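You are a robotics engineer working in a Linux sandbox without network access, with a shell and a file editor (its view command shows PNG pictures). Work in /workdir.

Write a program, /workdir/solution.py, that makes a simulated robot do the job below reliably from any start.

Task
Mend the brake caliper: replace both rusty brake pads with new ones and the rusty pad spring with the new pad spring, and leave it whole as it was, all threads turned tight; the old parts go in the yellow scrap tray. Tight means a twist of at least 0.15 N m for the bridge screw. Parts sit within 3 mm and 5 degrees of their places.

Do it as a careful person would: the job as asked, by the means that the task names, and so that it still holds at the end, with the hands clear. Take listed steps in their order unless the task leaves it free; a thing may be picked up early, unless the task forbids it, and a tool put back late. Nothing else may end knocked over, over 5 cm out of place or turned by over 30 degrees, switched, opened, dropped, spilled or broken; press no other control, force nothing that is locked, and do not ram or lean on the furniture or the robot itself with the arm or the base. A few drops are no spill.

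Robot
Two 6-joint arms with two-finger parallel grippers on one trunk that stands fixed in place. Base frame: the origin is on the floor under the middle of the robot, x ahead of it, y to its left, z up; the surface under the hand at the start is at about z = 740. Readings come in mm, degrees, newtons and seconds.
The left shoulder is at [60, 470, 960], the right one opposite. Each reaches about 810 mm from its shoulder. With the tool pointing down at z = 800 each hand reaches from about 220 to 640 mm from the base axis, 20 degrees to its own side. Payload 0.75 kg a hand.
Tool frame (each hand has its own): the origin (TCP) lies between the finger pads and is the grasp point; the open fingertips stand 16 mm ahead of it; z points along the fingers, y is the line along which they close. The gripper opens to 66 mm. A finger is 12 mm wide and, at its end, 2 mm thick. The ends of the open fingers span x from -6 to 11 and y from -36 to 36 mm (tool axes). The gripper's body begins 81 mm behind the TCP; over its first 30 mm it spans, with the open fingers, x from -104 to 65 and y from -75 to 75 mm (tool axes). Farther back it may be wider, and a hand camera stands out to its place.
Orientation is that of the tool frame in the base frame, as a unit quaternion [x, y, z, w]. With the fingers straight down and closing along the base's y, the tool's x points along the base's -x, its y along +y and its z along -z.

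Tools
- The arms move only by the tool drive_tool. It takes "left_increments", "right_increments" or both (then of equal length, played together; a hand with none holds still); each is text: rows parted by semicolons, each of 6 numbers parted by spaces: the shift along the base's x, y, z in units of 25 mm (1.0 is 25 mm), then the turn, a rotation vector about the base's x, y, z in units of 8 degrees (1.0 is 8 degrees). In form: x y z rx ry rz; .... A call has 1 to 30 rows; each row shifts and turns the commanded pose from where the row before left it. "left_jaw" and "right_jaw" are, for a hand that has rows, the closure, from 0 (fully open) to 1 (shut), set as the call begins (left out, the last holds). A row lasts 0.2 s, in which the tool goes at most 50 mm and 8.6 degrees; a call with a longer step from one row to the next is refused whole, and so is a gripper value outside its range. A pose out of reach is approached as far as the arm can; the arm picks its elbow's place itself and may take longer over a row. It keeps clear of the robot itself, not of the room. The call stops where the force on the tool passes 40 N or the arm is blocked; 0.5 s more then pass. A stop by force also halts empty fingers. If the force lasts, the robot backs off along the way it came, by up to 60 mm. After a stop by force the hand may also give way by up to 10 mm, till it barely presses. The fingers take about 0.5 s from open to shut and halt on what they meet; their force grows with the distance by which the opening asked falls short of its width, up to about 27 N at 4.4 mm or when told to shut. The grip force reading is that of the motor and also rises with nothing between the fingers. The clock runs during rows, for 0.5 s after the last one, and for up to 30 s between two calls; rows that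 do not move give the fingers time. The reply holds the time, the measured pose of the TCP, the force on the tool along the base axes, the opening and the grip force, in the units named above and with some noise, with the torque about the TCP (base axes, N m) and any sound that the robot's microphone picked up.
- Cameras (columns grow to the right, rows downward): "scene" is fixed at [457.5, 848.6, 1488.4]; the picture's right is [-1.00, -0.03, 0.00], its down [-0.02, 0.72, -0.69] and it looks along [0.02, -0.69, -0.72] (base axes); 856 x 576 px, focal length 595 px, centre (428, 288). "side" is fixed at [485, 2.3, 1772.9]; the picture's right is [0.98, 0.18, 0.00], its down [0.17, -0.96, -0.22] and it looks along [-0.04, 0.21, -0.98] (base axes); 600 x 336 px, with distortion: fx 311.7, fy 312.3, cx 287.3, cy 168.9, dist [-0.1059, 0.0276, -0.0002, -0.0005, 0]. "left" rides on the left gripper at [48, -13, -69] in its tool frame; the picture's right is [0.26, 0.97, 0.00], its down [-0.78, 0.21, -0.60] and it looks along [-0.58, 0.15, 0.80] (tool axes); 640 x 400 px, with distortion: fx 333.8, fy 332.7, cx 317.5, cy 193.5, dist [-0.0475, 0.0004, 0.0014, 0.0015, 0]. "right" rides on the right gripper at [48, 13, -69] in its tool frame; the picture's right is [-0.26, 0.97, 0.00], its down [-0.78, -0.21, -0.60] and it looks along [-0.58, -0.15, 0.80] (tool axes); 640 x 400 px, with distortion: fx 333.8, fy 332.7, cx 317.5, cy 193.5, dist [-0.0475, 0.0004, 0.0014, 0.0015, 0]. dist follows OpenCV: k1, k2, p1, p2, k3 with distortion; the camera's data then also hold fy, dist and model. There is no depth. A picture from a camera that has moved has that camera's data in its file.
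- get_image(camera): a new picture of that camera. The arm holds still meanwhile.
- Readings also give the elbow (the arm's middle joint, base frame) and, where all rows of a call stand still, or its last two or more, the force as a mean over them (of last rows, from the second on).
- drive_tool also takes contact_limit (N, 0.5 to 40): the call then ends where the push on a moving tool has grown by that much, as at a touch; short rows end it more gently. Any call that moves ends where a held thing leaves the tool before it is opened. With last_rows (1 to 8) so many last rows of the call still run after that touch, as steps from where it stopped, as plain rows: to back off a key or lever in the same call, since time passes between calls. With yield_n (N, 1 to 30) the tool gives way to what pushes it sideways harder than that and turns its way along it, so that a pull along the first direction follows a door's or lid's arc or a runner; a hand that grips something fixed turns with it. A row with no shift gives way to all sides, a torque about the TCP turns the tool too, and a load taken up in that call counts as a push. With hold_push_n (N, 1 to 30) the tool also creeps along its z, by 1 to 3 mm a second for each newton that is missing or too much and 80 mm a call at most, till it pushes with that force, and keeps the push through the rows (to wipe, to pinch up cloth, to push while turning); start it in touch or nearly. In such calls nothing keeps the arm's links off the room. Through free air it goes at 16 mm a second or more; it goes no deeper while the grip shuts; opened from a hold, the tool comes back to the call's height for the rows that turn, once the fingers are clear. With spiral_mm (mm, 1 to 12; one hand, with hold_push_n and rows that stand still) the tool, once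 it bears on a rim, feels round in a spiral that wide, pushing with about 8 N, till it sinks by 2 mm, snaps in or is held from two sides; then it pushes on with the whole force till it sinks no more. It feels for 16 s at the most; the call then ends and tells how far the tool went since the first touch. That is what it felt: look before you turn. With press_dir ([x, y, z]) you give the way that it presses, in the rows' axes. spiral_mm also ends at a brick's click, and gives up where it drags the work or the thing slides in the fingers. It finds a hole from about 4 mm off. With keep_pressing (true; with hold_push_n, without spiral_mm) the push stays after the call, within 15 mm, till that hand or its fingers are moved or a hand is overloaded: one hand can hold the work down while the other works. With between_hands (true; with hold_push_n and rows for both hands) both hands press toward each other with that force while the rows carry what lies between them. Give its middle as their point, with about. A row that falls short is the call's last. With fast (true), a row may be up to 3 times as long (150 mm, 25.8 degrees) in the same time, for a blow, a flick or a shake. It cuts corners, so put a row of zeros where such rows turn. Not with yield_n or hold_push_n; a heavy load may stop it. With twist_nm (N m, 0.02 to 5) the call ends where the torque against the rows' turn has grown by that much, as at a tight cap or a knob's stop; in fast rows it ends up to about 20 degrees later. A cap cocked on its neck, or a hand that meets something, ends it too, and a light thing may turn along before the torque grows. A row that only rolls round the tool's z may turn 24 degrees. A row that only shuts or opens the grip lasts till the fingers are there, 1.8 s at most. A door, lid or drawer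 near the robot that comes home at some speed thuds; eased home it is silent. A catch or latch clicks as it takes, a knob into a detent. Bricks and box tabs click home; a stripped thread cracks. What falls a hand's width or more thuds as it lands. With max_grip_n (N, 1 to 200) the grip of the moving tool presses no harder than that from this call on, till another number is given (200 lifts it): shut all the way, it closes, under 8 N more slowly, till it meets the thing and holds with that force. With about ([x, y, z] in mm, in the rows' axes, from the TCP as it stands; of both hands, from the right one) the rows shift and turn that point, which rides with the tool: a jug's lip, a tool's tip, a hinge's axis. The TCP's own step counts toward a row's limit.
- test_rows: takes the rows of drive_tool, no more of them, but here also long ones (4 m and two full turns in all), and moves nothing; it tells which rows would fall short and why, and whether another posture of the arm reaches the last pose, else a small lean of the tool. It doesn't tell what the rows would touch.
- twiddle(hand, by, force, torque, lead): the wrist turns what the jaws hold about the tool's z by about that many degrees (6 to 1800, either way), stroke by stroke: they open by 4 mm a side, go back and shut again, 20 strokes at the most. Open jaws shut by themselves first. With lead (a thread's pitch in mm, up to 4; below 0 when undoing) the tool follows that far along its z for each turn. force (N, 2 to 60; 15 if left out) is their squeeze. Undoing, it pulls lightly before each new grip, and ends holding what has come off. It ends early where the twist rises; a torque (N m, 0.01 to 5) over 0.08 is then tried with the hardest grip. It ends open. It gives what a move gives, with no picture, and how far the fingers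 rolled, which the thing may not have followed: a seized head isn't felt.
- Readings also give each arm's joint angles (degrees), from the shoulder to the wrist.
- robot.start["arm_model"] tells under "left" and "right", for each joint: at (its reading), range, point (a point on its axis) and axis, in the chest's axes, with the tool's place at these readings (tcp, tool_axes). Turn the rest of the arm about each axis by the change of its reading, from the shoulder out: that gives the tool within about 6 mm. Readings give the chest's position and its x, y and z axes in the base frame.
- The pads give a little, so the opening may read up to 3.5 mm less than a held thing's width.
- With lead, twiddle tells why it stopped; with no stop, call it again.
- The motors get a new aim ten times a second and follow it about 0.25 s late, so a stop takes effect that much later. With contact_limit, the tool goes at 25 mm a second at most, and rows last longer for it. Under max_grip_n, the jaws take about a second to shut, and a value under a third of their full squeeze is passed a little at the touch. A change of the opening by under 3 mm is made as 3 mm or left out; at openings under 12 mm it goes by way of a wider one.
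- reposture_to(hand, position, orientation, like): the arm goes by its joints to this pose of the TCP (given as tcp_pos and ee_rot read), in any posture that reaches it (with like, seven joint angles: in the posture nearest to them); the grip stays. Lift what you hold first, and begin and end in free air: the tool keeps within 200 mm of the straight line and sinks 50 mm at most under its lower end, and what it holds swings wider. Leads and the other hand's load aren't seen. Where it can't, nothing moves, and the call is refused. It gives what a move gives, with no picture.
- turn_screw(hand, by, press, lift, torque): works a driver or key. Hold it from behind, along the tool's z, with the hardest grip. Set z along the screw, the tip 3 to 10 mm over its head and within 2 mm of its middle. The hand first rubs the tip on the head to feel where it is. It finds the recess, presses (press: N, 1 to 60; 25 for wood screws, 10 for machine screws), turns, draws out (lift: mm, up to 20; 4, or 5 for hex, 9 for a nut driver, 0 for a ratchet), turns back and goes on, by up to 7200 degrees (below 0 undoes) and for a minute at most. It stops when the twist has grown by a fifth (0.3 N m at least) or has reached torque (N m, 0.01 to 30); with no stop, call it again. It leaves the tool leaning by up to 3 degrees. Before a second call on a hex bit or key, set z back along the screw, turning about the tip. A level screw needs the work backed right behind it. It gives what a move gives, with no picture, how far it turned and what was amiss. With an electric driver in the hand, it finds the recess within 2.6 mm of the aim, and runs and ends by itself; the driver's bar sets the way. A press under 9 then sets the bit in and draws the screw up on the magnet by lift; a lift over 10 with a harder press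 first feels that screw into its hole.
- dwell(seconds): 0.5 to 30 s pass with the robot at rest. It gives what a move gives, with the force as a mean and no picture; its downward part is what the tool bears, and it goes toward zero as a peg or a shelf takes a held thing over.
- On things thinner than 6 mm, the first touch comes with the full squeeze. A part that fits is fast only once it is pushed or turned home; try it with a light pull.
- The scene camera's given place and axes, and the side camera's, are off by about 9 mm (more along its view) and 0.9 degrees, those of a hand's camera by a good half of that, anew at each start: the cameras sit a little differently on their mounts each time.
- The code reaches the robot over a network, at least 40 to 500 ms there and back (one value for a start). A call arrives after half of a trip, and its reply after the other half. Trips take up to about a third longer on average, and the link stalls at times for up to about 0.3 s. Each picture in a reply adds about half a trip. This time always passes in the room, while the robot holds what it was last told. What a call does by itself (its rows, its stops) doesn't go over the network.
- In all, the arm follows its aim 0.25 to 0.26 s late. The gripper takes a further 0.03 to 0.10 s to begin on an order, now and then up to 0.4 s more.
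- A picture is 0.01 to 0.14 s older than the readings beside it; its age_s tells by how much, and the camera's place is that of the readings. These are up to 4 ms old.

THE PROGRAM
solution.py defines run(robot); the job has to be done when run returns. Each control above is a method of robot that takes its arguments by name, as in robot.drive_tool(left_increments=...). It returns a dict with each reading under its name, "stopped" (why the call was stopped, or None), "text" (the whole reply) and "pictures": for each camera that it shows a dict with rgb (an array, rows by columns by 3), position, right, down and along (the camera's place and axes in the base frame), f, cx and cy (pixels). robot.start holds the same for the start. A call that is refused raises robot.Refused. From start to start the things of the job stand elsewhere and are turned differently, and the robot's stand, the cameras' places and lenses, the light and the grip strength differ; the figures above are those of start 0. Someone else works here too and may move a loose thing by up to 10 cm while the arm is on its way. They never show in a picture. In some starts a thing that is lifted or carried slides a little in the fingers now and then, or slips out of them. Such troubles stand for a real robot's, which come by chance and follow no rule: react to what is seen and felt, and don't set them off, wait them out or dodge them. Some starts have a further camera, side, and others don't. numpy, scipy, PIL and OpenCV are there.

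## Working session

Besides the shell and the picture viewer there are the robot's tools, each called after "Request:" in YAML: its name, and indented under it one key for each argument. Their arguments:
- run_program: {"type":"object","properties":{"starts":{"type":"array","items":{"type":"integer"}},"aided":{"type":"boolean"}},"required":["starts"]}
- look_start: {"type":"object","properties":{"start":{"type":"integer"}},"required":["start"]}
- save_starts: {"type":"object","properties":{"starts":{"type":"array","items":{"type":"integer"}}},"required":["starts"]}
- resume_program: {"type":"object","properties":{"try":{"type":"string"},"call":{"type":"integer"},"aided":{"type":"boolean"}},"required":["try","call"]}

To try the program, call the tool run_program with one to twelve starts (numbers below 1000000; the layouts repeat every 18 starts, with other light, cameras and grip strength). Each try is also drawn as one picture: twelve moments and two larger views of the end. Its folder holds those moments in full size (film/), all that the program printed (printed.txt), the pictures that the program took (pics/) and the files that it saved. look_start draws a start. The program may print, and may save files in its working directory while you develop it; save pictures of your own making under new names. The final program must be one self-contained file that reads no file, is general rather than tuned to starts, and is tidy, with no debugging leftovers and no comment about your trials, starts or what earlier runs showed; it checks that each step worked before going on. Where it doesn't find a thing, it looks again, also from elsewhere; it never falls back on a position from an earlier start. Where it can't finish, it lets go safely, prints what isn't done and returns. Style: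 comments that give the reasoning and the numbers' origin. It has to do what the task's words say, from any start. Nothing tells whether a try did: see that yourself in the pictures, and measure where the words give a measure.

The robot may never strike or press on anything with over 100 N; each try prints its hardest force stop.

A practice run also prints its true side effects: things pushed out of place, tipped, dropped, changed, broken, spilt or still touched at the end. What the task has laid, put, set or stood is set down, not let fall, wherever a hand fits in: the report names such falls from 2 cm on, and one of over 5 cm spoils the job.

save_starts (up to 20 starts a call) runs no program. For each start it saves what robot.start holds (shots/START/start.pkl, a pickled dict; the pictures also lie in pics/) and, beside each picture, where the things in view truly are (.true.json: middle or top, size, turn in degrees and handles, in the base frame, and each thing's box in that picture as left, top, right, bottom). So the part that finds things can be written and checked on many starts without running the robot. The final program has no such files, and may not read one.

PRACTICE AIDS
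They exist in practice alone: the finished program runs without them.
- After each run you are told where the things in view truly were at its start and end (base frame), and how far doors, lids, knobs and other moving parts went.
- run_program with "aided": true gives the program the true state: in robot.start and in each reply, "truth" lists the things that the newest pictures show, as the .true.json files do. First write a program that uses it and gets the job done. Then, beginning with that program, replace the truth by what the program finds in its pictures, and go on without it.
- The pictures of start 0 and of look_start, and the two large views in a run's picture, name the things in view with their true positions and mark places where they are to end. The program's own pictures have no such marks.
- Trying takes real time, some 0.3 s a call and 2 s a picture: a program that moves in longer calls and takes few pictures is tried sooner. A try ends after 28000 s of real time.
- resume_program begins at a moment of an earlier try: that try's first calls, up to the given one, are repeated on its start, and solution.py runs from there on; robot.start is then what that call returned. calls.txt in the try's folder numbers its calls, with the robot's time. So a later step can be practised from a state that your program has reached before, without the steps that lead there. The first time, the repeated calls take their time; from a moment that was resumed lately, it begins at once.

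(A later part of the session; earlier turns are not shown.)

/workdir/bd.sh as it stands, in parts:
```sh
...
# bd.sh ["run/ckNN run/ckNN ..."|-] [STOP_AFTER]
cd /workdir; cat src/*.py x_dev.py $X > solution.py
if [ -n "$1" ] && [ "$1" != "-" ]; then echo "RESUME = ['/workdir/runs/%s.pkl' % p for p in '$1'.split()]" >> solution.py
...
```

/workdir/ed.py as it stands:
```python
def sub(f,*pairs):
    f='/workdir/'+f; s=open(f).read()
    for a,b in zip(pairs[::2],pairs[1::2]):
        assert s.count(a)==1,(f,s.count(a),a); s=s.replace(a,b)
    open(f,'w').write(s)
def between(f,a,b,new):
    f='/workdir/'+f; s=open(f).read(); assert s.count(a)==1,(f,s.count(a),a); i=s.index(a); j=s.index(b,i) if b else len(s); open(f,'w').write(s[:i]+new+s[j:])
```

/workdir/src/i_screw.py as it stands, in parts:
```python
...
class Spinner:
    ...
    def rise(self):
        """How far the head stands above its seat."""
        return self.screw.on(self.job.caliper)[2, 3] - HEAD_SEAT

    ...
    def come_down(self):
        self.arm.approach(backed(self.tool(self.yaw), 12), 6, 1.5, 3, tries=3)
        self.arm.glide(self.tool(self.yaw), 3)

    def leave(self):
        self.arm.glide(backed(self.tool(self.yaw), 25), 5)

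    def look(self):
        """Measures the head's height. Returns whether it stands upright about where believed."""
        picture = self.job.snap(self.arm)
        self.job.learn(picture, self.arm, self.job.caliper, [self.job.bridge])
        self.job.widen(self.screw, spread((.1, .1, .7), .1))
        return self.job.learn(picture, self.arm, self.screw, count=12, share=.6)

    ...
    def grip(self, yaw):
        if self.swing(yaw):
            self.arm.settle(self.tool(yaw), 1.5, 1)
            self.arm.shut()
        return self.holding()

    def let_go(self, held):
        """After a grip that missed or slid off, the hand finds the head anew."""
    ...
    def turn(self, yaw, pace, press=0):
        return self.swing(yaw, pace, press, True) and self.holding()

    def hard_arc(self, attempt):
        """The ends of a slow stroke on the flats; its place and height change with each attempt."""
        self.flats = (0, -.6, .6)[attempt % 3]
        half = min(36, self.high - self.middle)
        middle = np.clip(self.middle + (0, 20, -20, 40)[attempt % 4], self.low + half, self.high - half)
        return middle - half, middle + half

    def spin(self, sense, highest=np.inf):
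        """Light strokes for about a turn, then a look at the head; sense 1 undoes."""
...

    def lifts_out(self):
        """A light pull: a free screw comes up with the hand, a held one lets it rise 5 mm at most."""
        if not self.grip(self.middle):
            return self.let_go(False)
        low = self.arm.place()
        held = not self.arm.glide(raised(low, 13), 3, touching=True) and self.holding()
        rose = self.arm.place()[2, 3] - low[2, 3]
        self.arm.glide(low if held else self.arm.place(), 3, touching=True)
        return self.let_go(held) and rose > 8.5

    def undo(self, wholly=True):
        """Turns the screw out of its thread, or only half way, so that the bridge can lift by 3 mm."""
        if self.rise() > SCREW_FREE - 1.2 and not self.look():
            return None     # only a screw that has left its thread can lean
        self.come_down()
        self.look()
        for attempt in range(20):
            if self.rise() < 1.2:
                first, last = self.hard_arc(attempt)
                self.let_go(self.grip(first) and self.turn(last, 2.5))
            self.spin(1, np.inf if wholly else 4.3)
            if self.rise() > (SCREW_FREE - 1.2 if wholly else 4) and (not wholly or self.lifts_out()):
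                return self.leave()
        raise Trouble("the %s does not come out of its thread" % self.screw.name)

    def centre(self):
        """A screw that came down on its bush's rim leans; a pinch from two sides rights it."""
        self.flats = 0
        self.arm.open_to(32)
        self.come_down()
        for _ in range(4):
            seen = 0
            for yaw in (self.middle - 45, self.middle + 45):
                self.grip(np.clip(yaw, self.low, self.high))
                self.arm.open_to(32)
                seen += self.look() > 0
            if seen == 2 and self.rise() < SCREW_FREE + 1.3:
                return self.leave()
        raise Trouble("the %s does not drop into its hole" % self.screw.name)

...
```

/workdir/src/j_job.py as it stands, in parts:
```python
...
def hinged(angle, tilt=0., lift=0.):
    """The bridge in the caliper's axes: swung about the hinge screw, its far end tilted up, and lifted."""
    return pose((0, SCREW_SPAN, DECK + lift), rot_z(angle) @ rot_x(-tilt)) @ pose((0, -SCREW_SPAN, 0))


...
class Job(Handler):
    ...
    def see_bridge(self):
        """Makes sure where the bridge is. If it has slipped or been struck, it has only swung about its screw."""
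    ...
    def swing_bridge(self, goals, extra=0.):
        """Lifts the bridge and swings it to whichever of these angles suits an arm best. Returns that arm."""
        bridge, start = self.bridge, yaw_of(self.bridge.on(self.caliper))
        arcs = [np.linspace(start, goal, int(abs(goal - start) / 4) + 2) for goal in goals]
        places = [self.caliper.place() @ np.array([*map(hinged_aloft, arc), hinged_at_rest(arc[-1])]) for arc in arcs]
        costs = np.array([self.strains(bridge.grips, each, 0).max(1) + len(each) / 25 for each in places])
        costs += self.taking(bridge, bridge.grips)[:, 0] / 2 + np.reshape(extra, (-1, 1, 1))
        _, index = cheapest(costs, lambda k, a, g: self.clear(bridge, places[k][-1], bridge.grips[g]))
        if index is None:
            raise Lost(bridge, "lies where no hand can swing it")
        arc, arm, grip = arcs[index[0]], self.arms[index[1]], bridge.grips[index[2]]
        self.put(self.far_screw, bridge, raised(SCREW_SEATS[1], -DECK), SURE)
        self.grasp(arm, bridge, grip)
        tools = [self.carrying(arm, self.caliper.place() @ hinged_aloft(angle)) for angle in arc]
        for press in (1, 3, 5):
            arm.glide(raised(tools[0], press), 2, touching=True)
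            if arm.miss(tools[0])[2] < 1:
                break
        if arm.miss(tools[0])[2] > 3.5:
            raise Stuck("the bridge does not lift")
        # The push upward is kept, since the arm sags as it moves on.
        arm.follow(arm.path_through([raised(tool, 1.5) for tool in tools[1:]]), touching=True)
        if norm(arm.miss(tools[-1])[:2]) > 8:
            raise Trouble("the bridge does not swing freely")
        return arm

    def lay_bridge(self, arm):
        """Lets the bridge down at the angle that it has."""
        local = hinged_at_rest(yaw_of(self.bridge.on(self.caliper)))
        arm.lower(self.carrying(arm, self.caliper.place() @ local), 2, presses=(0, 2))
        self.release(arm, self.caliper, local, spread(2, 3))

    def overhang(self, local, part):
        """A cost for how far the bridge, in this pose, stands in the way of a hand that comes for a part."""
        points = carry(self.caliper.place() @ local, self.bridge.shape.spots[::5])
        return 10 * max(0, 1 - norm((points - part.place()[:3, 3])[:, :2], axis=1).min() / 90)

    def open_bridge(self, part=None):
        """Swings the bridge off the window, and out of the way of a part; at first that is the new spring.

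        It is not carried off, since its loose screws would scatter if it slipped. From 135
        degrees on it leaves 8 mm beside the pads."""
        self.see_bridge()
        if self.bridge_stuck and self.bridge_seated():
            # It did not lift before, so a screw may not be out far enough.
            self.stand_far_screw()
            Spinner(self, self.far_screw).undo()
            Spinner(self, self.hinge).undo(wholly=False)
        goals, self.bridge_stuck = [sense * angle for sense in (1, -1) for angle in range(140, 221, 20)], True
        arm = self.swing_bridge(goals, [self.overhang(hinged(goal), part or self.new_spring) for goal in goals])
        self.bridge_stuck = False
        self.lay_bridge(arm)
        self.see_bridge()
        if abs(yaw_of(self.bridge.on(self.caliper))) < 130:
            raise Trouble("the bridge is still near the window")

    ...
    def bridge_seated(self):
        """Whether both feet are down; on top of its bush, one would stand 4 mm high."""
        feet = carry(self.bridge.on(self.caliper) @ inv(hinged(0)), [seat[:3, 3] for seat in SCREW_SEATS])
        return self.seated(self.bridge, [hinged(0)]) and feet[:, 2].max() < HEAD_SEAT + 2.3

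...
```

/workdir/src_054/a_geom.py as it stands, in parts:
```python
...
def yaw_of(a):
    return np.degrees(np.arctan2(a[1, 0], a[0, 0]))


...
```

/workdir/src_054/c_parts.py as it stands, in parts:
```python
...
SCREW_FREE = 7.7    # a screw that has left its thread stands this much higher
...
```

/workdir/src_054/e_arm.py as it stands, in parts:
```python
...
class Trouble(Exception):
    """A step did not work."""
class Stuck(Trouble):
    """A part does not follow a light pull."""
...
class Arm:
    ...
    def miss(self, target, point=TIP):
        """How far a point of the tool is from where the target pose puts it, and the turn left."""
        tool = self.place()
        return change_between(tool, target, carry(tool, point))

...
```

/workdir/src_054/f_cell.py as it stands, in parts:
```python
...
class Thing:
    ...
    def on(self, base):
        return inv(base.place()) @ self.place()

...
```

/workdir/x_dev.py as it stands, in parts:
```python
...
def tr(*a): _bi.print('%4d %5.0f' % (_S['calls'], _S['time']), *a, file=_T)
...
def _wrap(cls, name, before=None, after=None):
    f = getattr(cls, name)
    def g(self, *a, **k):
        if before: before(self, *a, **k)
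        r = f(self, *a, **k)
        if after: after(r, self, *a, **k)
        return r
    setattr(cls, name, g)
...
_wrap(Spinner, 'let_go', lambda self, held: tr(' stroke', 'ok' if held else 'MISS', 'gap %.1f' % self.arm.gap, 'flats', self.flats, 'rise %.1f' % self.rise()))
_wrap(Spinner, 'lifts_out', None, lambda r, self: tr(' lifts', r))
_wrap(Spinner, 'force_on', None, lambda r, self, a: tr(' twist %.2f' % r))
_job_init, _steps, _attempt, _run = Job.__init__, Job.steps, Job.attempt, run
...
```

```bash
cd /workdir && python3 - <<'E'
from ed import *
between('src/i_screw.py', '    def lifts_out(self):', '    def centre(self):', '''    def undo(self, wholly=True):
        """Turns the screw out of its thread, or only half way, so that the bridge can lift by 3 mm.

        The head's height may read 1 mm too great, so a screw that seems out gets two more turns."""
        if self.rise() > SCREW_FREE - 1.2 and not self.look():
            return None     # only a screw that has left its thread can lean
        self.come_down()
        self.look()
        goal, turns_left = (SCREW_FREE - 1.2, 3) if wholly else (4, 1)
        for attempt in range(22):
            if self.rise() < 1.2:
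                first, last = self.hard_arc(attempt)
                self.let_go(self.grip(first) and self.turn(last, 2.5))
            self.spin(1, np.inf if wholly else goal + .3)
            turns_left -= self.rise() > goal
            if not turns_left:
                return self.leave()
        raise Trouble("the %s does not come out of its thread" % self.screw.name)

''')
sub('src/j_job.py', '''        if arm.miss(tools[0])[2] > 3.5:
            raise Stuck("the bridge does not lift")
''', '''        self.bridge_stuck = arm.miss(tools[0])[2] > 3.5
        if self.bridge_stuck:
            raise Stuck("the bridge does not lift")
''', '''        goals, self.bridge_stuck = [sense * angle for sense in (1, -1) for angle in range(140, 221, 20)], True
        arm = self.swing_bridge(goals, [self.overhang(hinged(goal), part or self.new_spring) for goal in goals])
        self.bridge_stuck = False
        self.lay_bridge(arm)
''', '''        goals = [sense * angle for sense in (1, -1) for angle in range(140, 221, 20)]
        self.lay_bridge(self.swing_bridge(
            goals, [self.overhang(hinged(goal), part or self.new_spring) for goal in goals]))
''', '''        self.see_bridge()
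        if not self.bridge_seated():
            arm = self.swing_bridge((-360, 0, 360))
''', '''        self.see_bridge()
        # If it would not lift for another try, the far screw has found its thread already.
        caught = self.bridge_stuck and abs(yaw_of(self.bridge.on(self.caliper))) < 3
        if not (caught or self.bridge_seated()):
            arm = self.swing_bridge((-360, 0, 360))
''')
sub('x_dev.py', "_wrap(Spinner, 'lifts_out', None, lambda r, self: tr(' lifts', r))\n", "")
E
sed -n '/def undo/,/def centre/p' src/i_screw.py | tail -8; sed -n 50,150p src/h_hand.py; ./bd.sh
```

```text
                self.let_go(self.grip(first) and self.turn(last, 2.5))
            self.spin(1, np.inf if wholly else goal + .3)
            turns_left -= self.rise() > goal
            if not turns_left:
                return self.leave()
        raise Trouble("the %s does not come out of its thread" % self.screw.name)

    def centre(self):

def squared(tool):
    """A tool's pose in a part's axes once the fingers have shut and turned the part square to them."""
    closing = tool[:3, 1]
    axis = np.sign(closing) * (abs(closing) == abs(closing).max())
    return turned(tool, np.degrees(np.arcsin(np.cross(closing, axis))), carry(tool, TIP))


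def blindness(place, grips):
    """A cost for grips that lean so far to the camera's side that it sees a part only edge-on."""
    low = -np.array([place[2, :3] @ grip.pose[:3, 0] for grip in grips])
    return np.where(low < .73, 10 * (low - .5).clip(0), np.inf)


def stance(shape, rotation):
    """The shape on the bench in this attitude."""
    return pose((0, 0, BENCH - (shape.corners @ rotation[2]).min()), rotation)


class Part(Thing):
    """A thing to be carried. `draw` is how far it has to rise to be out of the caliper.

    `makeshifts` are grips good enough to fetch it out of a corner or to set it up after a fall.
    `tilts` are turns in which it may be put down if upright cannot be done, with their cost."""

    def __init__(self, name, shape, paint, period, draw, grips, makeshifts, tilts=()):
        self.stances = [(stance(shape, rotation), cost) for rotation, cost in ((np.eye(3), 0), *tilts)]
        super().__init__(name, shape, paint, resting(self.stances[0][0][2, 3] - BENCH, period))
        self.grips, self.makeshifts, self.draw = grips, makeshifts, draw
        self.flats = [rest for rest, _ in self.stances if max(abs(rest[2, :3])) > .999]     # the stable ones
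        self.niches = []        # bases, and poses in them, that hold it closely
        self.dropped = False    # whether it has been lifted and not set down since

    def admits(self, grip):
        """Whether the open hand gets to a grip without touching the part itself."""
        hand, points = hand_shape(round(grip.opening)), carry(inv(grip.pose), self.shape.spots[::2])
        return all(hand.clearance(points + EZ * back).min() > 1 for back in (0, 12, 30))


def held_doubt(local, mm, degrees, twist=.4):
    """The doubt about a held part: between flat fingers it can slide and swing, but hardly twist."""
    to_part = np.kron(np.eye(2), local[:3, :3].T) @ lever(local[:3, 3] - TIP)
    return to_part @ spread((mm, .25, mm), (twist, degrees, twist)) @ to_part.T


class Handler(Mover):
    RELAY = 5.      # what setting a part down on the way and gripping it anew counts, in strain

    def strains(self, grips, places, lift):
        """For each arm, place and grip: the worst strain of coming, gripping and lifting."""
        tools = places[:, None] @ np.array([grip.pose for grip in grips])
        worst = [np.max([arm.strain(tools), arm.strain(raised(tools, lift)), arm.strain(backed(tools, 40))], axis=0)
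                 for arm in self.arms]
        return np.array(worst) + [grip.extra for grip in grips]

    def clear(self, part, place, grip, others=None, berth=0.):
        """Whether there is room for the hand to come and to shut; a makeshift grip does with half the margin."""
        others = self.scenery(without=self.riders(part)) if others is None else others
        margin = (3.5 if grip.extra else 7) - grip.slack
        return all(self.room(backed(place @ grip.pose, back), gap, others, margin, berth) > 0
                   for back, gap in ((0, grip.opening), (40, grip.opening), (20, grip.opening), (0, grip.width)))

    def clear_of_bench(self, part, rest, grip, drop=.5):
        return self.clear(part, shifted(rest, (450, 0, drop)), grip, [])

    def taking(self, part, grips):
        """For each arm and grip, the cost of taking the part from where it is."""
        here = part.place()
        costs = self.strains(grips, here[None], self.lift_of(part)) + blindness(here, grips)
        costs[..., [not (np.isfinite(costs[..., g]).any() and self.clear(part, here, grip))
                    for g, grip in enumerate(grips)]] = np.inf
        return costs

    def any_grips(self, part, grips=None):
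        """Whatever grips work where the part lies, the best one from each side."""
        grips, here, chosen = grips or [*part.grips, *part.makeshifts], part.place(), {}
        costs = self.strains(grips, here[None], self.lift_of(part)).min(0)[0] + blindness(here, grips)
        for grip in (grips[g] for g in np.argsort(costs)[:np.isfinite(costs).sum()]):
            side = tuple(grip.pose[:3, :3].round(1).ravel())
            if side not in chosen and len(chosen) < 60 and part.admits(grip) and self.clear(part, here, grip):
                chosen[side] = grip
        return list(chosen.values())

    def righting_grips(self, part, rest):
        """For a part lying on the bench: a few grips by which it can be set up, leaning least."""
        grips, ups = part.makeshifts, [up for up, _ in part.stances if up[2, 2] > .1]
        drops = -(np.array([rest, *ups])[:, None] @ np.array([grip.pose for grip in grips]))[..., 2, 2]
        leans = np.degrees(np.arccos(drops.clip(-1, 1)))
        costs = ((leans[0] ** 2 + leans[1:] ** 2) / 500 + [grip.extra for grip in grips] + blindness(rest, grips)
                 + np.where((leans[0] < 55) & (leans[1:] < 65), 0, np.inf))
        chosen = {}
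        for u, g in zip(*np.unravel_index(np.argsort(costs, axis=None)[:np.isfinite(costs).sum()], costs.shape)):
            side, grip = tuple(grips[g].pose[:3, :3].round(1).ravel()), grips[g]
            if len(chosen) < 4 and side not in chosen and all(
                    self.clear_of_bench(part, each, grip) for each in (rest, ups[u])) and part.admits(grip):
                chosen[side] = grip
        return list(chosen.values())

    def bench_places(self, part, rest=None):
        """Poses on bare bench that leave 20 mm free all round the part, upright unless told.
```

Request:
run_program:
  starts: [124,125,126,127,128,129,130,131,132,133,134,135]
  aided: true

```text
start 124: the program ran to its end; ended at 2759 s after 1570 calls; force stops 0; side effects: none; picture: runs/058_start124/film.png
truly, at the start (base frame, mm): new brake pad middle [498.0, -310.0, 776.0], turned -90.0 degrees; new brake pad middle [552.0, -310.0, 776.0], turned -90.0 degrees; new pad spring middle [605.0, -332.0, 746.0], turned -88.0 degrees; pad bridge middle [475.0, -50.0, 844.0], turned -90.0 degrees; bridge screw middle [475.0, 6.0, 843.0], turned -90.0 degrees; bridge screw middle [475.0, -106.0, 843.0], turned -90.0 degrees; rusty brake pad middle [456.0, -50.0, 816.0], turned -90.0 degrees; rusty brake pad middle [494.0, -50.0, 816.0], turned 90.0 degrees; rusty pad spring middle [475.0, -50.0, 836.0], turned -90.0 degrees; scrap top [485.0, 230.0, 744.0], turned -88.0 degrees; green t-handle hex key middle [320.0, -364.0, 800.0], turned -180.0 degrees; yellow scrap tray middle [485.0, 230.0, 760.0], turned -88.0 degrees
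truly, at the end (base frame, mm): new brake pad middle [493.0, -49.0, 816.0], turned 90.0 degrees; new brake pad middle [457.0, -49.0, 816.0], turned -90.0 degrees; new pad spring middle [476.0, -49.0, 836.0], turned -90.0 degrees; pad bridge middle [475.0, -50.0, 844.0], turned -90.0 degrees; bridge screw middle [475.0, 6.0, 843.0], turned -40.0 degrees; bridge screw middle [475.0, -106.0, 843.0], turned -104.0 degrees; rusty brake pad middle [502.0, 250.0, 776.0], turned 72.0 degrees; rusty brake pad middle [534.0, 213.0, 776.0], turned 92.0 degrees; rusty pad spring middle [455.0, 265.0, 750.0], turned 72.0 degrees; scrap top [485.0, 230.0, 744.0], turned -88.0 degrees; green t-handle hex key middle [320.0, -364.0, 800.0], turned -180.0 degrees; yellow scrap tray middle [485.0, 230.0, 760.0], turned -88.0 degrees
646 1210s   the new spring slipped out of the fingers; trying again
706 1301s   the new spring was not between the fingers; trying again
828 1563s   the new spring sits askew; trying again
1343 2362s   the far screw took up to 0.23 N m
1568 2749s   the hinge screw took up to 0.25 N m
1568 2749s The caliper is mended.
calls 1570 pics 182 sim 2759s real 1417s cpu 112s

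start 125: the program ran to its end; ended at 2564 s after 1416 calls; force stops 0; side effects: none; picture: runs/058_start125/film.png
truly, at the start (base frame, mm): new brake pad middle [498.0, -210.0, 776.0], turned -90.0 degrees; new brake pad middle [552.0, -210.0, 776.0], turned -90.0 degrees; new pad spring middle [707.0, -196.0, 746.0], turned 125.0 degrees; pad bridge middle [475.0, 50.0, 844.0], turned -90.0 degrees; bridge screw middle [475.0, 106.0, 843.0], turned -90.0 degrees; bridge screw middle [475.0, -6.0, 843.0], turned -90.0 degrees; rusty brake pad middle [456.0, 50.0, 816.0], turned -90.0 degrees; rusty brake pad middle [494.0, 50.0, 816.0], turned 90.0 degrees; rusty pad spring middle [475.0, 50.0, 836.0], turned -90.0 degrees; scrap top [485.0, 330.0, 744.0], turned -88.0 degrees; yellow scrap tray middle [485.0, 330.0, 760.0], turned -88.0 degrees
truly, at the end (base frame, mm): new brake pad middle [494.0, 49.0, 816.0], turned 90.0 degrees; new brake pad middle [457.0, 49.0, 816.0], turned -90.0 degrees; new pad spring middle [476.0, 49.0, 836.0], turned 90.0 degrees; pad bridge middle [475.0, 50.0, 844.0], turned -90.0 degrees; bridge screw middle [475.0, 106.0, 843.0], turned -104.0 degrees; bridge screw middle [475.0, -6.0, 843.0], turned 136.0 degrees; rusty brake pad middle [439.0, 291.0, 776.0], turned -88.0 degrees; rusty brake pad middle [455.0, 365.0, 776.0], turned 133.0 degrees; rusty pad spring middle [518.0, 366.0, 750.0], turned -88.0 degrees; scrap top [486.0, 330.0, 744.0], turned -88.0 degrees; green t-handle hex key middle [320.0, -264.0, 800.0], turned -180.0 degrees; yellow scrap tray middle [486.0, 330.0, 760.0], turned -88.0 degrees
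1210 2194s   the far screw took up to 0.21 N m
1414 2555s   the hinge screw took up to 0.24 N m
1414 2555s The caliper is mended.
calls 1416 pics 156 sim 2564s real 1294s cpu 85s

start 126: the program ran to its end; ended at 2059 s after 997 calls; force stops 0; side effects: none; picture: runs/058_start126/film.png
truly, at the start (base frame, mm): new brake pad middle [498.0, -110.0, 776.0], turned -90.0 degrees; new brake pad middle [552.0, -110.0, 776.0], turned -90.0 degrees; new pad spring middle [417.0, -27.0, 746.0], turned 41.0 degrees; pad bridge middle [475.0, 150.0, 844.0], turned -90.0 degrees; bridge screw middle [475.0, 206.0, 843.0], turned -90.0 degrees; bridge screw middle [475.0, 94.0, 843.0], turned -90.0 degrees; rusty brake pad middle [456.0, 150.0, 816.0], turned -90.0 degrees; rusty brake pad middle [494.0, 150.0, 816.0], turned 90.0 degrees; rusty pad spring middle [475.0, 150.0, 836.0], turned -90.0 degrees; scrap top [485.0, 430.0, 744.0], turned -88.0 degrees; yellow scrap tray middle [485.0, 430.0, 760.0], turned -88.0 degrees; caliper leaflet middle [774.0, 314.0, 873.0], turned -104.0 degrees
truly, at the end (base frame, mm): new brake pad middle [494.0, 149.0, 816.0], turned 90.0 degrees; new brake pad middle [456.0, 149.0, 816.0], turned -90.0 degrees; new pad spring middle [476.0, 149.0, 836.0], turned 90.0 degrees; pad bridge middle [475.0, 150.0, 844.0], turned -90.0 degrees; bridge screw middle [475.0, 206.0, 843.0], turned -106.0 degrees; bridge screw middle [475.0, 94.0, 843.0], turned -18.0 degrees; rusty brake pad middle [538.0, 396.0, 776.0], turned -88.0 degrees; rusty brake pad middle [470.0, 466.0, 776.0], turned 172.0 degrees; rusty pad spring middle [457.0, 390.0, 750.0], turned -108.0 degrees; scrap top [485.0, 430.0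, 744.0], turned -88.0 degrees; green t-handle hex key middle [320.0, -164.0, 800.0], turned -180.0 degrees; yellow scrap tray middle [485.0, 430.0, 760.0], turned -88.0 degrees
807 1689s   the far screw took up to 0.29 N m
995 2050s   the hinge screw took up to 0.31 N m
995 2050s The caliper is mended.
calls 997 pics 143 sim 2059s real 1036s cpu 79s

start 127: the program ran to its end; ended at 2231 s after 1193 calls; force stops 0; side effects: none; picture: runs/058_start127/film.png
truly, at the start (base frame, mm): new brake pad middle [498.0, -410.0, 776.0], turned -90.0 degrees; new brake pad middle [552.0, -410.0, 776.0], turned -90.0 degrees; new pad spring middle [593.0, -133.0, 746.0], turned -68.0 degrees; pad bridge middle [475.0, -150.0, 844.0], turned -90.0 degrees; bridge screw middle [475.0, -94.0, 843.0], turned -90.0 degrees; bridge screw middle [475.0, -206.0, 843.0], turned -90.0 degrees; rusty brake pad middle [456.0, -150.0, 816.0], turned -90.0 degrees; rusty brake pad middle [494.0, -150.0, 816.0], turned 90.0 degrees; rusty pad spring middle [475.0, -150.0, 836.0], turned -90.0 degrees; scrap top [485.0, 130.0, 744.0], turned -88.0 degrees; green t-handle hex key middle [320.0, -464.0, 800.0], turned -180.0 degrees; yellow scrap tray middle [485.0, 130.0, 760.0], turned -88.0 degrees
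truly, at the end (base frame, mm): new brake pad middle [457.0, -149.0, 816.0], turned -90.0 degrees; new brake pad middle [494.0, -150.0, 816.0], turned 90.0 degrees; new pad spring middle [475.0, -148.0, 836.0], turned -90.0 degrees; pad bridge middle [475.0, -150.0, 844.0], turned -90.0 degrees; bridge screw middle [475.0, -94.0, 843.0], turned -40.0 degrees; bridge screw middle [475.0, -206.0, 843.0], turned -107.0 degrees; rusty brake pad middle [535.0, 167.0, 776.0], turned -88.0 degrees; rusty brake pad middle [456.0, 73.0, 776.0], turned 132.0 degrees; rusty pad spring middle [454.0, 164.0, 750.0], turned -108.0 degrees; scrap top [485.0, 130.0, 744.0], turned -88.0 degrees; green t-handle hex key middle [320.0, -464.0, 800.0], turned -180.0 degrees
280 633s   the rusty spring slipped out of the fingers; trying again
447 919s   the rusty pad slipped out of the fingers; trying again
522 1061s   the rusty pad slipped out of the fingers; trying again
673 1304s   the new spring was not between the fingers; trying again
1032 1935s   the far screw took up to 0.26 N m
1191 2222s   the hinge screw took up to 0.28 N m
1191 2222s The caliper is mended.
calls 1193 pics 196 sim 2231s real 1178s cpu 118s

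start 128: the program ran to its end; ended at 2154 s after 1181 calls; force stops 0; side effects: none; picture: runs/058_start128/film.png
truly, at the start (base frame, mm): new brake pad middle [498.0, -210.0, 776.0], turned -90.0 degrees; new brake pad middle [552.0, -210.0, 776.0], turned -90.0 degrees; new pad spring middle [699.0, -262.0, 746.0], turned -103.0 degrees; pad bridge middle [475.0, 50.0, 844.0], turned -90.0 degrees; bridge screw middle [475.0, 106.0, 843.0], turned -90.0 degrees; bridge screw middle [475.0, -6.0, 843.0], turned -90.0 degrees; rusty brake pad middle [456.0, 50.0, 816.0], turned -90.0 degrees; rusty brake pad middle [494.0, 50.0, 816.0], turned 90.0 degrees; rusty pad spring middle [475.0, 50.0, 836.0], turned -90.0 degrees; scrap top [485.0, 330.0, 744.0], turned -88.0 degrees; green t-handle hex key middle [320.0, -264.0, 800.0], turned -180.0 degrees; yellow scrap tray middle [485.0, 330.0, 760.0], turned -88.0 degrees
truly, at the end (base frame, mm): new brake pad middle [494.0, 49.0, 816.0], turned 90.0 degrees; new brake pad middle [457.0, 49.0, 816.0], turned -90.0 degrees; new pad spring middle [476.0, 50.0, 836.0], turned -90.0 degrees; pad bridge middle [475.0, 50.0, 844.0], turned -90.0 degrees; bridge screw middle [475.0, 106.0, 843.0], turned -112.0 degrees; bridge screw middle [475.0, -6.0, 843.0], turned -39.0 degrees; rusty brake pad middle [538.0, 296.0, 776.0], turned -87.0 degrees; rusty brake pad middle [467.0, 400.0, 776.0], turned -8.0 degrees; rusty pad spring middle [458.0, 325.0, 750.0], turned -109.0 degrees; scrap top [487.0, 329.0, 744.0], turned -88.0 degrees; green t-handle hex key middle [320.0, -264.0, 800.0], turned -180.0 degrees; yellow scrap tray middle [487.0, 329.0, 760.0], turned -88.0 degrees
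1048 1898s   the far screw took up to 0.26 N m
1179 2144s   the hinge screw took up to 0.29 N m
1179 2144s The caliper is mended.
calls 1181 pics 149 sim 2154s real 1095s cpu 76s

start 129: the program ran to its end; ended at 2385 s after 1304 calls; force stops 0; side effects: none; picture: runs/058_start129/film.png
truly, at the start (base frame, mm): new brake pad middle [498.0, -210.0, 776.0], turned -90.0 degrees; new brake pad middle [552.0, -210.0, 776.0], turned -90.0 degrees; new pad spring middle [322.0, 9.0, 746.0], turned 88.0 degrees; pad bridge middle [475.0, 50.0, 844.0], turned -90.0 degrees; bridge screw middle [475.0, 106.0, 843.0], turned -90.0 degrees; bridge screw middle [475.0, -6.0, 843.0], turned -90.0 degrees; rusty brake pad middle [456.0, 50.0, 816.0], turned -90.0 degrees; rusty brake pad middle [494.0, 50.0, 816.0], turned 90.0 degrees; rusty pad spring middle [475.0, 50.0, 836.0], turned -90.0 degrees; scrap top [485.0, 330.0, 744.0], turned -88.0 degrees; green t-handle hex key middle [320.0, -264.0, 800.0], turned -180.0 degrees; yellow scrap tray middle [485.0, 330.0, 760.0], turned -88.0 degrees; caliper leaflet middle [719.0, 161.0, 873.0], turned -95.0 degrees
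truly, at the end (base frame, mm): new brake pad middle [494.0, 49.0, 816.0], turned 90.0 degrees; new brake pad middle [457.0, 49.0, 816.0], turned -90.0 degrees; new pad spring middle [476.0, 51.0, 836.0], turned -90.0 degrees; pad bridge middle [475.0, 50.0, 844.0], turned -90.0 degrees; bridge screw middle [475.0, 106.0, 843.0], turned -108.0 degrees; bridge screw middle [475.0, -6.0, 843.0], turned 59.0 degrees; rusty brake pad middle [439.0, 293.0, 776.0], turned 92.0 degrees; rusty brake pad middle [452.0, 383.0, 776.0], turned 52.0 degrees; rusty pad spring middle [523.0, 365.0, 750.0], turned -89.0 degrees; scrap top [485.0, 330.0, 744.0], turned -88.0 degrees; green t-handle hex key middle [320.0, -264.0, 800.0], turned -180.0 degrees; yellow scrap tray middle [485.0, 330.0, 760.0], turned -88.0 degrees
1091 1981s   the far screw took up to 0.23 N m
1302 2375s   the hinge screw took up to 0.20 N m
1302 2375s The caliper is mended.
calls 1304 pics 149 sim 2385s real 1199s cpu 73s

start 130: the program ran to its end; ended at 2540 s after 1298 calls; force stops 0; side effects: none; picture: runs/058_start130/film.png
truly, at the start (base frame, mm): new brake pad middle [498.0, -210.0, 776.0], turned -90.0 degrees; new brake pad middle [552.0, -210.0, 776.0], turned -90.0 degrees; new pad spring middle [430.0, -100.0, 746.0], turned 155.0 degrees; pad bridge middle [475.0, 50.0, 844.0], turned -90.0 degrees; bridge screw middle [475.0, 106.0, 843.0], turned -90.0 degrees; bridge screw middle [475.0, -6.0, 843.0], turned -90.0 degrees; rusty brake pad middle [456.0, 50.0, 816.0], turned -90.0 degrees; rusty brake pad middle [494.0, 50.0, 816.0], turned 90.0 degrees; rusty pad spring middle [475.0, 50.0, 836.0], turned -90.0 degrees; scrap top [485.0, 330.0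, 744.0], turned -88.0 degrees; green t-handle hex key middle [320.0, -264.0, 800.0], turned -180.0 degrees; yellow scrap tray middle [485.0, 330.0, 760.0], turned -88.0 degrees
truly, at the end (base frame, mm): new brake pad middle [493.0, 49.0, 816.0], turned 90.0 degrees; new brake pad middle [457.0, 50.0, 816.0], turned -90.0 degrees; new pad spring middle [474.0, 49.0, 836.0], turned -90.0 degrees; pad bridge middle [475.0, 50.0, 844.0], turned -90.0 degrees; bridge screw middle [475.0, 106.0, 843.0], turned -108.0 degrees; bridge screw middle [475.0, -6.0, 843.0], turned -156.0 degrees; rusty brake pad middle [440.0, 293.0, 776.0], turned -87.0 degrees; rusty brake pad middle [468.0, 348.0, 776.0], turned -69.0 degrees; rusty pad spring middle [519.0, 366.0, 750.0], turned -88.0 degrees; scrap top [485.0, 330.0, 744.0], turned -88.0 degrees; green t-handle hex key middle [320.0, -264.0, 800.0], turned -180.0 degrees; yellow scrap tray middle [485.0, 330.0, 760.0], turned -88.0 degrees
1117 2187s   the far screw took up to 0.20 N m
1296 2529s   the hinge screw took up to 0.26 N m
1296 2529s The caliper is mended.
calls 1298 pics 152 sim 2540s real 1242s cpu 87s

start 131: the program ran to its end; ended at 2239 s after 1181 calls; force stops 0; side effects: none; picture: runs/058_start131/film.png
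truly, at the start (base frame, mm): new brake pad middle [498.0, -310.0, 776.0], turned -90.0 degrees; new brake pad middle [552.0, -310.0, 776.0], turned -90.0 degrees; new pad spring middle [435.0, -272.0, 746.0], turned 76.0 degrees; pad bridge middle [475.0, -50.0, 844.0], turned -90.0 degrees; bridge screw middle [475.0, 6.0, 843.0], turned -90.0 degrees; bridge screw middle [475.0, -106.0, 843.0], turned -90.0 degrees; rusty brake pad middle [456.0, -50.0, 816.0], turned -90.0 degrees; rusty brake pad middle [494.0, -50.0, 816.0], turned 90.0 degrees; rusty pad spring middle [475.0, -50.0, 836.0], turned -90.0 degrees; scrap top [485.0, 230.0, 744.0], turned -88.0 degrees; green t-handle hex key middle [320.0, -364.0, 800.0], turned -180.0 degrees; yellow scrap tray middle [485.0, 230.0, 760.0], turned -88.0 degrees
truly, at the end (base frame, mm): new brake pad middle [494.0, -49.0, 816.0], turned 90.0 degrees; new brake pad middle [457.0, -49.0, 816.0], turned -90.0 degrees; new pad spring middle [477.0, -48.0, 836.0], turned 90.0 degrees; pad bridge middle [475.0, -50.0, 844.0], turned -90.0 degrees; bridge screw middle [475.0, 6.0, 843.0], turned -162.0 degrees; bridge screw middle [475.0, -106.0, 843.0], turned -111.0 degrees; rusty brake pad middle [502.0, 266.0, 776.0], turned 72.0 degrees; rusty brake pad middle [536.0, 231.0, 776.0], turned 92.0 degrees; rusty pad spring middle [453.0, 265.0, 750.0], turned 72.0 degrees; scrap top [485.0, 230.0, 744.0], turned -88.0 degrees; green t-handle hex key middle [320.0, -364.0, 800.0], turned -180.0 degrees; yellow scrap tray middle [485.0, 230.0, 760.0], turned -88.0 degrees
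1026 1933s   the far screw took up to 0.28 N m
1179 2229s   the hinge screw took up to 0.32 N m
1179 2229s The caliper is mended.
calls 1181 pics 145 sim 2239s real 1113s cpu 69s

start 132: the program ran to its end; ended at 2612 s after 1492 calls; force stops 0; side effects: none; picture: runs/058_start132/film.png
truly, at the start (base frame, mm): new brake pad middle [498.0, -210.0, 776.0], turned -90.0 degrees; new brake pad middle [552.0, -210.0, 776.0], turned -90.0 degrees; new pad spring middle [417.0, -237.0, 746.0], turned 118.0 degrees; pad bridge middle [475.0, 50.0, 844.0], turned -90.0 degrees; bridge screw middle [475.0, 106.0, 843.0], turned -90.0 degrees; bridge screw middle [475.0, -6.0, 843.0], turned -90.0 degrees; rusty brake pad middle [456.0, 50.0, 816.0], turned -90.0 degrees; rusty brake pad middle [494.0, 50.0, 816.0], turned 90.0 degrees; rusty pad spring middle [475.0, 50.0, 836.0], turned -90.0 degrees; scrap top [485.0, 330.0, 744.0], turned -88.0 degrees; green t-handle hex key middle [320.0, -264.0, 800.0], turned -180.0 degrees; yellow scrap tray middle [485.0, 330.0, 760.0], turned -88.0 degrees; caliper leaflet middle [699.0, 202.0, 873.0], turned -87.0 degrees
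truly, at the end (base frame, mm): new brake pad middle [494.0, 49.0, 816.0], turned 90.0 degrees; new brake pad middle [457.0, 49.0, 816.0], turned -90.0 degrees; new pad spring middle [474.0, 49.0, 836.0], turned -90.0 degrees; pad bridge middle [475.0, 50.0, 844.0], turned -90.0 degrees; bridge screw middle [475.0, 106.0, 843.0], turned -104.0 degrees; bridge screw middle [475.0, -6.0, 843.0], turned 150.0 degrees; rusty brake pad middle [537.0, 296.0, 776.0], turned -88.0 degrees; rusty brake pad middle [468.0, 384.0, 776.0], turned -28.0 degrees; rusty pad spring middle [454.0, 313.0, 750.0], turned -108.0 degrees; scrap top [485.0, 330.0, 744.0], turned -88.0 degrees; green t-handle hex key middle [320.0, -264.0, 800.0], turned -180.0 degrees; yellow scrap tray middle [485.0, 330.0, 760.0], turned -88.0 degrees
1229 2159s   the far screw took up to 0.19 N m
1490 2602s   the hinge screw took up to 0.20 N m
1490 2602s The caliper is mended.
calls 1492 pics 149 sim 2612s real 1317s cpu 84s

start 133: the program ran to its end; ended at 2652 s after 1444 calls; force stops 1, the hardest at 40 N; side effects: none; picture: runs/058_start133/film.png
truly, at the start (base frame, mm): new brake pad middle [498.0, -210.0, 776.0], turned -90.0 degrees; new brake pad middle [552.0, -210.0, 776.0], turned -90.0 degrees; new pad spring middle [375.0, 91.0, 746.0], turned 59.0 degrees; pad bridge middle [475.0, 50.0, 844.0], turned -90.0 degrees; bridge screw middle [475.0, 106.0, 843.0], turned -90.0 degrees; bridge screw middle [475.0, -6.0, 843.0], turned -90.0 degrees; rusty brake pad middle [456.0, 50.0, 816.0], turned -90.0 degrees; rusty brake pad middle [494.0, 50.0, 816.0], turned 90.0 degrees; rusty pad spring middle [475.0, 50.0, 836.0], turned -90.0 degrees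; scrap top [485.0, 330.0, 744.0], turned -88.0 degrees; green t-handle hex key middle [320.0, -264.0, 800.0], turned -180.0 degrees; yellow scrap tray middle [485.0, 330.0, 760.0], turned -88.0 degrees
truly, at the end (base frame, mm): new brake pad middle [494.0, 49.0, 816.0], turned 90.0 degrees; new brake pad middle [457.0, 49.0, 816.0], turned -90.0 degrees; new pad spring middle [474.0, 51.0, 836.0], turned 90.0 degrees; pad bridge middle [475.0, 50.0, 844.0], turned -90.0 degrees; bridge screw middle [475.0, 106.0, 843.0], turned -111.0 degrees; bridge screw middle [475.0, -6.0, 843.0], turned 171.0 degrees; rusty brake pad middle [534.0, 297.0, 776.0], turned -88.0 degrees; rusty brake pad middle [466.0, 401.0, 776.0], turned -8.0 degrees; rusty pad spring middle [456.0, 325.0, 750.0], turned -109.0 degrees; scrap top [485.0, 330.0, 744.0], turned -88.0 degrees; green t-handle hex key middle [320.0, -264.0, 800.0], turned -180.0 degrees; yellow scrap tray middle [485.0, 330.0, 760.0], turned -88.0 degrees
680 1321s   the new pad does not reach its seat; trying again
1271 2308s   the far screw took up to 0.31 N m
1442 2641s   the hinge screw took up to 0.29 N m
1442 2641s The caliper is mended.
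calls 1444 pics 163 sim 2652s real 1274s cpu 88s

start 134: the program ran to its end; ended at 2264 s after 1233 calls; force stops 0; side effects: none; picture: runs/058_start134/film.png
truly, at the start (base frame, mm): new brake pad middle [498.0, -210.0, 776.0], turned -90.0 degrees; new brake pad middle [552.0, -210.0, 776.0], turned -90.0 degrees; new pad spring middle [415.0, -166.0, 746.0], turned 22.0 degrees; pad bridge middle [475.0, 50.0, 844.0], turned -90.0 degrees; bridge screw middle [475.0, 106.0, 843.0], turned -90.0 degrees; bridge screw middle [475.0, -6.0, 843.0], turned -90.0 degrees; rusty brake pad middle [456.0, 50.0, 816.0], turned -90.0 degrees; rusty brake pad middle [494.0, 50.0, 816.0], turned 90.0 degrees; rusty pad spring middle [475.0, 50.0, 836.0], turned -90.0 degrees; scrap top [485.0, 330.0, 744.0], turned -88.0 degrees; green t-handle hex key middle [320.0, -264.0, 800.0], turned -180.0 degrees; yellow scrap tray middle [485.0, 330.0, 760.0], turned -88.0 degrees; caliper leaflet middle [743.0, 10.0, 873.0], turned -93.0 degrees
truly, at the end (base frame, mm): new brake pad middle [494.0, 49.0, 816.0], turned 90.0 degrees; new brake pad middle [457.0, 49.0, 816.0], turned -90.0 degrees; new pad spring middle [477.0, 50.0, 836.0], turned 90.0 degrees; pad bridge middle [475.0, 50.0, 844.0], turned -90.0 degrees; bridge screw middle [475.0, 106.0, 843.0], turned -107.0 degrees; bridge screw middle [475.0, -6.0, 843.0], turned 9.0 degrees; rusty brake pad middle [536.0, 296.0, 776.0], turned -87.0 degrees; rusty brake pad middle [516.0, 385.0, 776.0], turned -48.0 degrees; rusty pad spring middle [457.0, 346.0, 750.0], turned -108.0 degrees; scrap top [485.0, 330.0, 744.0], turned -88.0 degrees; green t-handle hex key middle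 [320.0, -264.0, 800.0], turned -180.0 degrees; yellow scrap tray middle [485.0, 330.0, 760.0], turned -88.0 degrees
1099 1995s   the far screw took up to 0.24 N m
1231 2255s   the hinge screw took up to 0.29 N m
1231 2255s The caliper is mended.
calls 1233 pics 147 sim 2264s real 1142s cpu 76s

start 135: the program ran to its end; ended at 2098 s after 1218 calls; force stops 0; side effects: none; picture: runs/058_start135/film.png
truly, at the start (base frame, mm): new brake pad middle [548.0, -360.0, 776.0], turned -90.0 degrees; new brake pad middle [602.0, -360.0, 776.0], turned -90.0 degrees; new pad spring middle [412.0, -190.0, 746.0], turned 88.0 degrees; pad bridge middle [525.0, -100.0, 844.0], turned -90.0 degrees; bridge screw middle [525.0, -44.0, 843.0], turned -90.0 degrees; bridge screw middle [525.0, -156.0, 843.0], turned -90.0 degrees; rusty brake pad middle [506.0, -100.0, 816.0], turned -90.0 degrees; rusty brake pad middle [544.0, -100.0, 816.0], turned 90.0 degrees; rusty pad spring middle [525.0, -100.0, 836.0], turned -90.0 degrees; scrap top [535.0, 180.0, 744.0], turned -88.0 degrees; green t-handle hex key middle [370.0, -414.0, 800.0], turned -180.0 degrees; yellow scrap tray middle [535.0, 180.0, 760.0], turned -88.0 degrees
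truly, at the end (base frame, mm): new brake pad middle [544.0, -100.0, 816.0], turned 90.0 degrees; new brake pad middle [507.0, -99.0, 816.0], turned -90.0 degrees; new pad spring middle [525.0, -100.0, 836.0], turned 90.0 degrees; pad bridge middle [525.0, -100.0, 844.0], turned -90.0 degrees; bridge screw middle [525.0, -44.0, 843.0], turned 140.0 degrees; bridge screw middle [525.0, -156.0, 843.0], turned -110.0 degrees; rusty brake pad middle [550.0, 216.0, 776.0], turned -108.0 degrees; rusty brake pad middle [507.0, 123.0, 776.0], turned 132.0 degrees; rusty pad spring middle [503.0, 214.0, 750.0], turned 72.0 degrees; scrap top [535.0, 180.0, 744.0], turned -88.0 degrees; green t-handle hex key middle [370.0, -414.0, 800.0], turned -180.0 degrees
1051 1796s   the far screw took up to 0.26 N m
1216 2088s   the hinge screw took up to 0.31 N m
1216 2088s The caliper is mended.
calls 1218 pics 151 sim 2098s real 1084s cpu 73s
```

```bash
cd /workdir && cp -r src src_058 && cat trv.sh && grep -n "REPLY" runs/058_start133/trace.txt | head; ./trv.sh 058_start133 640 690 200
```

```text
#!/bin/sh
# trv.sh run from to : trace without the routine caliper fits
awk -v a=$2 -v b=$3 '$1>=a && $1<=b' /workdir/runs/$1/trace.txt | grep -v "caliper ok\|CHECKPOINT" | sed 's/  */ /g; s/\[ /[/g; s/ \]/]/g; s/learn#/#/; s/ tilt / t/g; s/ yaw / y/g' | cut -c1-${4:-150}
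137: 288   575 REPLY drive_tool stopped in row 15 (right hand): the force on the tool passed its limit at 40 N (the readings are from after the stop); the commanded pose is now the measured one | stops so far: 1, the hardest at 40 N stopped in row 15 (right hand): the force on the tool passed its limit at 40 N (the readings are from after the stop); the commanded pose is now the measured one
555:1012  1906 REPLY drive_tool stopped in row 17 (right hand): the held thing left the tool; the commanded pose is now the measured one | stops so far: 1, the hardest at 40 N stopped in row 17 (right hand): the held thing left the tool; the commanded pose is now the measured one
567:1040  1953 REPLY drive_tool stopped in row 4 (right hand): the held thing left the tool; the commanded pose is now the measured one | stops so far: 1, the hardest at 40 N stopped in row 4 (right hand): the held thing left the tool; the commanded pose is now the measured one
575:1061  1987 REPLY drive_tool stopped in row 4 (right hand): the held thing left the tool; the commanded pose is now the measured one | stops so far: 1, the hardest at 40 N stopped in row 4 (right hand): the held thing left the tool; the commanded pose is now the measured one
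583:1082  2018 REPLY drive_tool stopped in row 4 (right hand): the held thing left the tool; the commanded pose is now the measured one | stops so far: 1, the hardest at 40 N stopped in row 4 (right hand): the held thing left the tool; the commanded pose is now the measured one
617:1224  2234 REPLY drive_tool stopped in row 4 (right hand): the held thing left the tool; the commanded pose is now the measured one | stops so far: 1, the hardest at 40 N stopped in row 4 (right hand): the held thing left the tool; the commanded pose is now the measured one
 640 1257 settle True 0 [-0.4 0.2 1.1 0.1 -0.2 -0.]
 641 1257 #136 p102 l new pad ok 96/0.85 d 0.1/0.3 at [14.1 -1.3 140.1] y180 t10 ERR [0.1 1.7 2.1] y-0 t9
 641 1257 settle True 0 [0.1 -0.2 0.6 0.1 -0. 0.2]
 642 1259 lower -1.7 [-0.8 -0.7 1.7 -0.1 -0.2 -0.2]
 643 1261 lower -1.5 [-1.7 -6.1 1.5 -0.5 -0.5 -0.1]
 644 1263 lower -1.5 [-0.2 -0.2 1.5 -0. -0.3 0.]
 646 1266 lower 6.8 [-1.1 5.9 -6.8 1.1 0.5 -0.2]
 648 1268 #138 p103 l new pad NO 46/0.39 d 0.0/0.0 at [21.7 -8.6 146.4] y-180 t1 ERR [-0.3 -4.6 2.4] y0 t11
 648 1268 #139 p103 l new pad ok 102/0.89 d 0.1/0.1 at [21.5 -2.1 145.9] y180 t11 ERR [-0.5 1.9 1.9] y-0 t11
 648 1268 refit [1.4 -0.1 -0.1 0.3 12.4 0.1] gap 4.6
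 652 1272 settle True 2 [0.6 -1. 1.1 -0.2 0.1 -0.4]
 653 1272 #141 p104 l new pad ok 106/0.90 d 0.1/0.1 at [12.9 -0.4 140.2] y-180 t10 ERR [-0.1 1.6 2.2] y-1 t10
 655 1275 settle True 2 [-0. 0.6 0.4 -0.2 0.3 -0.4]
 656 1276 lower 0.5 [-0.2 -0. -0.5 -0.1 0. -0.2]
 658 1279 lower -1.5 [-1.9 -4.6 1.5 -0.2 -0.1 -0.4]
 659 1281 lower -0.3 [-0.4 -1.7 0.3 -0.4 -0.1 -0.1]
 661 1284 lower 7.7 [0.4 5. -7.7 1.2 0.4 0.1]
 663 1286 #142 p105 l caliper NO 0/0.00 d 0.0/0.0 
 663 1286 #143 p105 l new pad NO 38/0.39 d 0.0/0.0 at [19.6 -6.4 148.1] y-180 t1 ERR [-0.4 -3.4 2.1] y0 t10
 663 1286 refit [-0. -0. 0. 0. 0. 0.] gap 4.6
 666 1294 settle True 1 [-0.4 0.2 -0.9 -0.1 0.5 0.]
 667 1294 #144 p106 l caliper NO 0/0.00 d 0.0/0.0 
 667 1294 #145 p106 l new pad NO 68/0.56 d 0.0/0.0 at [13.5 1.6 141.7] y180 t10 ERR [-0.5 -3.4 2.7] y-0 t1
 667 1294 #146 p106 l new pad ok 105/0.89 d 0.2/0.2 at [13.6 6.5 139.9] y-180 t0 ERR [-0.4 1.5 0.9] y0 t1
 667 1294 refit [1.4 0.2 0.5 0.1 10.2 -0.2] gap 4.6
 669 1301 settle True 2 [-0.6 0.1 0.9 -0. 0.6 -0.1]
 670 1302 lower 0.3 [1.3 -0.6 -0.3 -0.2 0. 0.3]
 671 1304 lower 0.7 [2.9 4.2 -0.7 0.3 0.2 0.8]
 672 1306 lower 1.0 [4.1 4.3 -1. 0.1 -0.2 0.8]
 673 1307 lower 2.3 [1.3 1.8 -2.3 0.3 -0.1 0.3]
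 674 1309 lower 0.5 [0.5 -0.1 -0.5 -0.2 -0.2 0.1]
 675 1311 lower 1.6 [-1.2 -1. -1.6 -0.1 0. -0.2]
 678 1316 lower 5.9 [-3.3 -0.9 -5.9 1. -1.1 -1.2]
 680 1321 ## the new pad does not reach its seat; trying again
 681 1321 #147 p107 l new pad ok 98/0.87 d 0.7/1.1 at [18.6 0. 144.1] y-180 t1 ERR [-0.4 2. 1.1] y0 t1
 681 1321 aside left rel [-0. 0.8 -0.6] tip [-4.5 0.1 26.6] w 4.5 to [320. 125. 772.] up [0. 0. 1.] lean 54
 681 1321 set_down None [320. 125. 772.] 140
 683 1328 #148 p108 l new pad ok 82/0.78 d 0.2/0.0 at [-156.4 79.1 61.2] y140 t1 ERR [1.6 2.1 0.2] y-0 t1
 685 1331 settle True 0 [-0.7 -0.4 0.6 -0.2 0.2 -0.1]
 687 1334 release at [-155.5 77.6 31.7] y141 t0 ERR [2.5 0.6 -29.3] y1 t1 lead [-0.1 1.8 0.6 0.4 -0.2 0.9]
```

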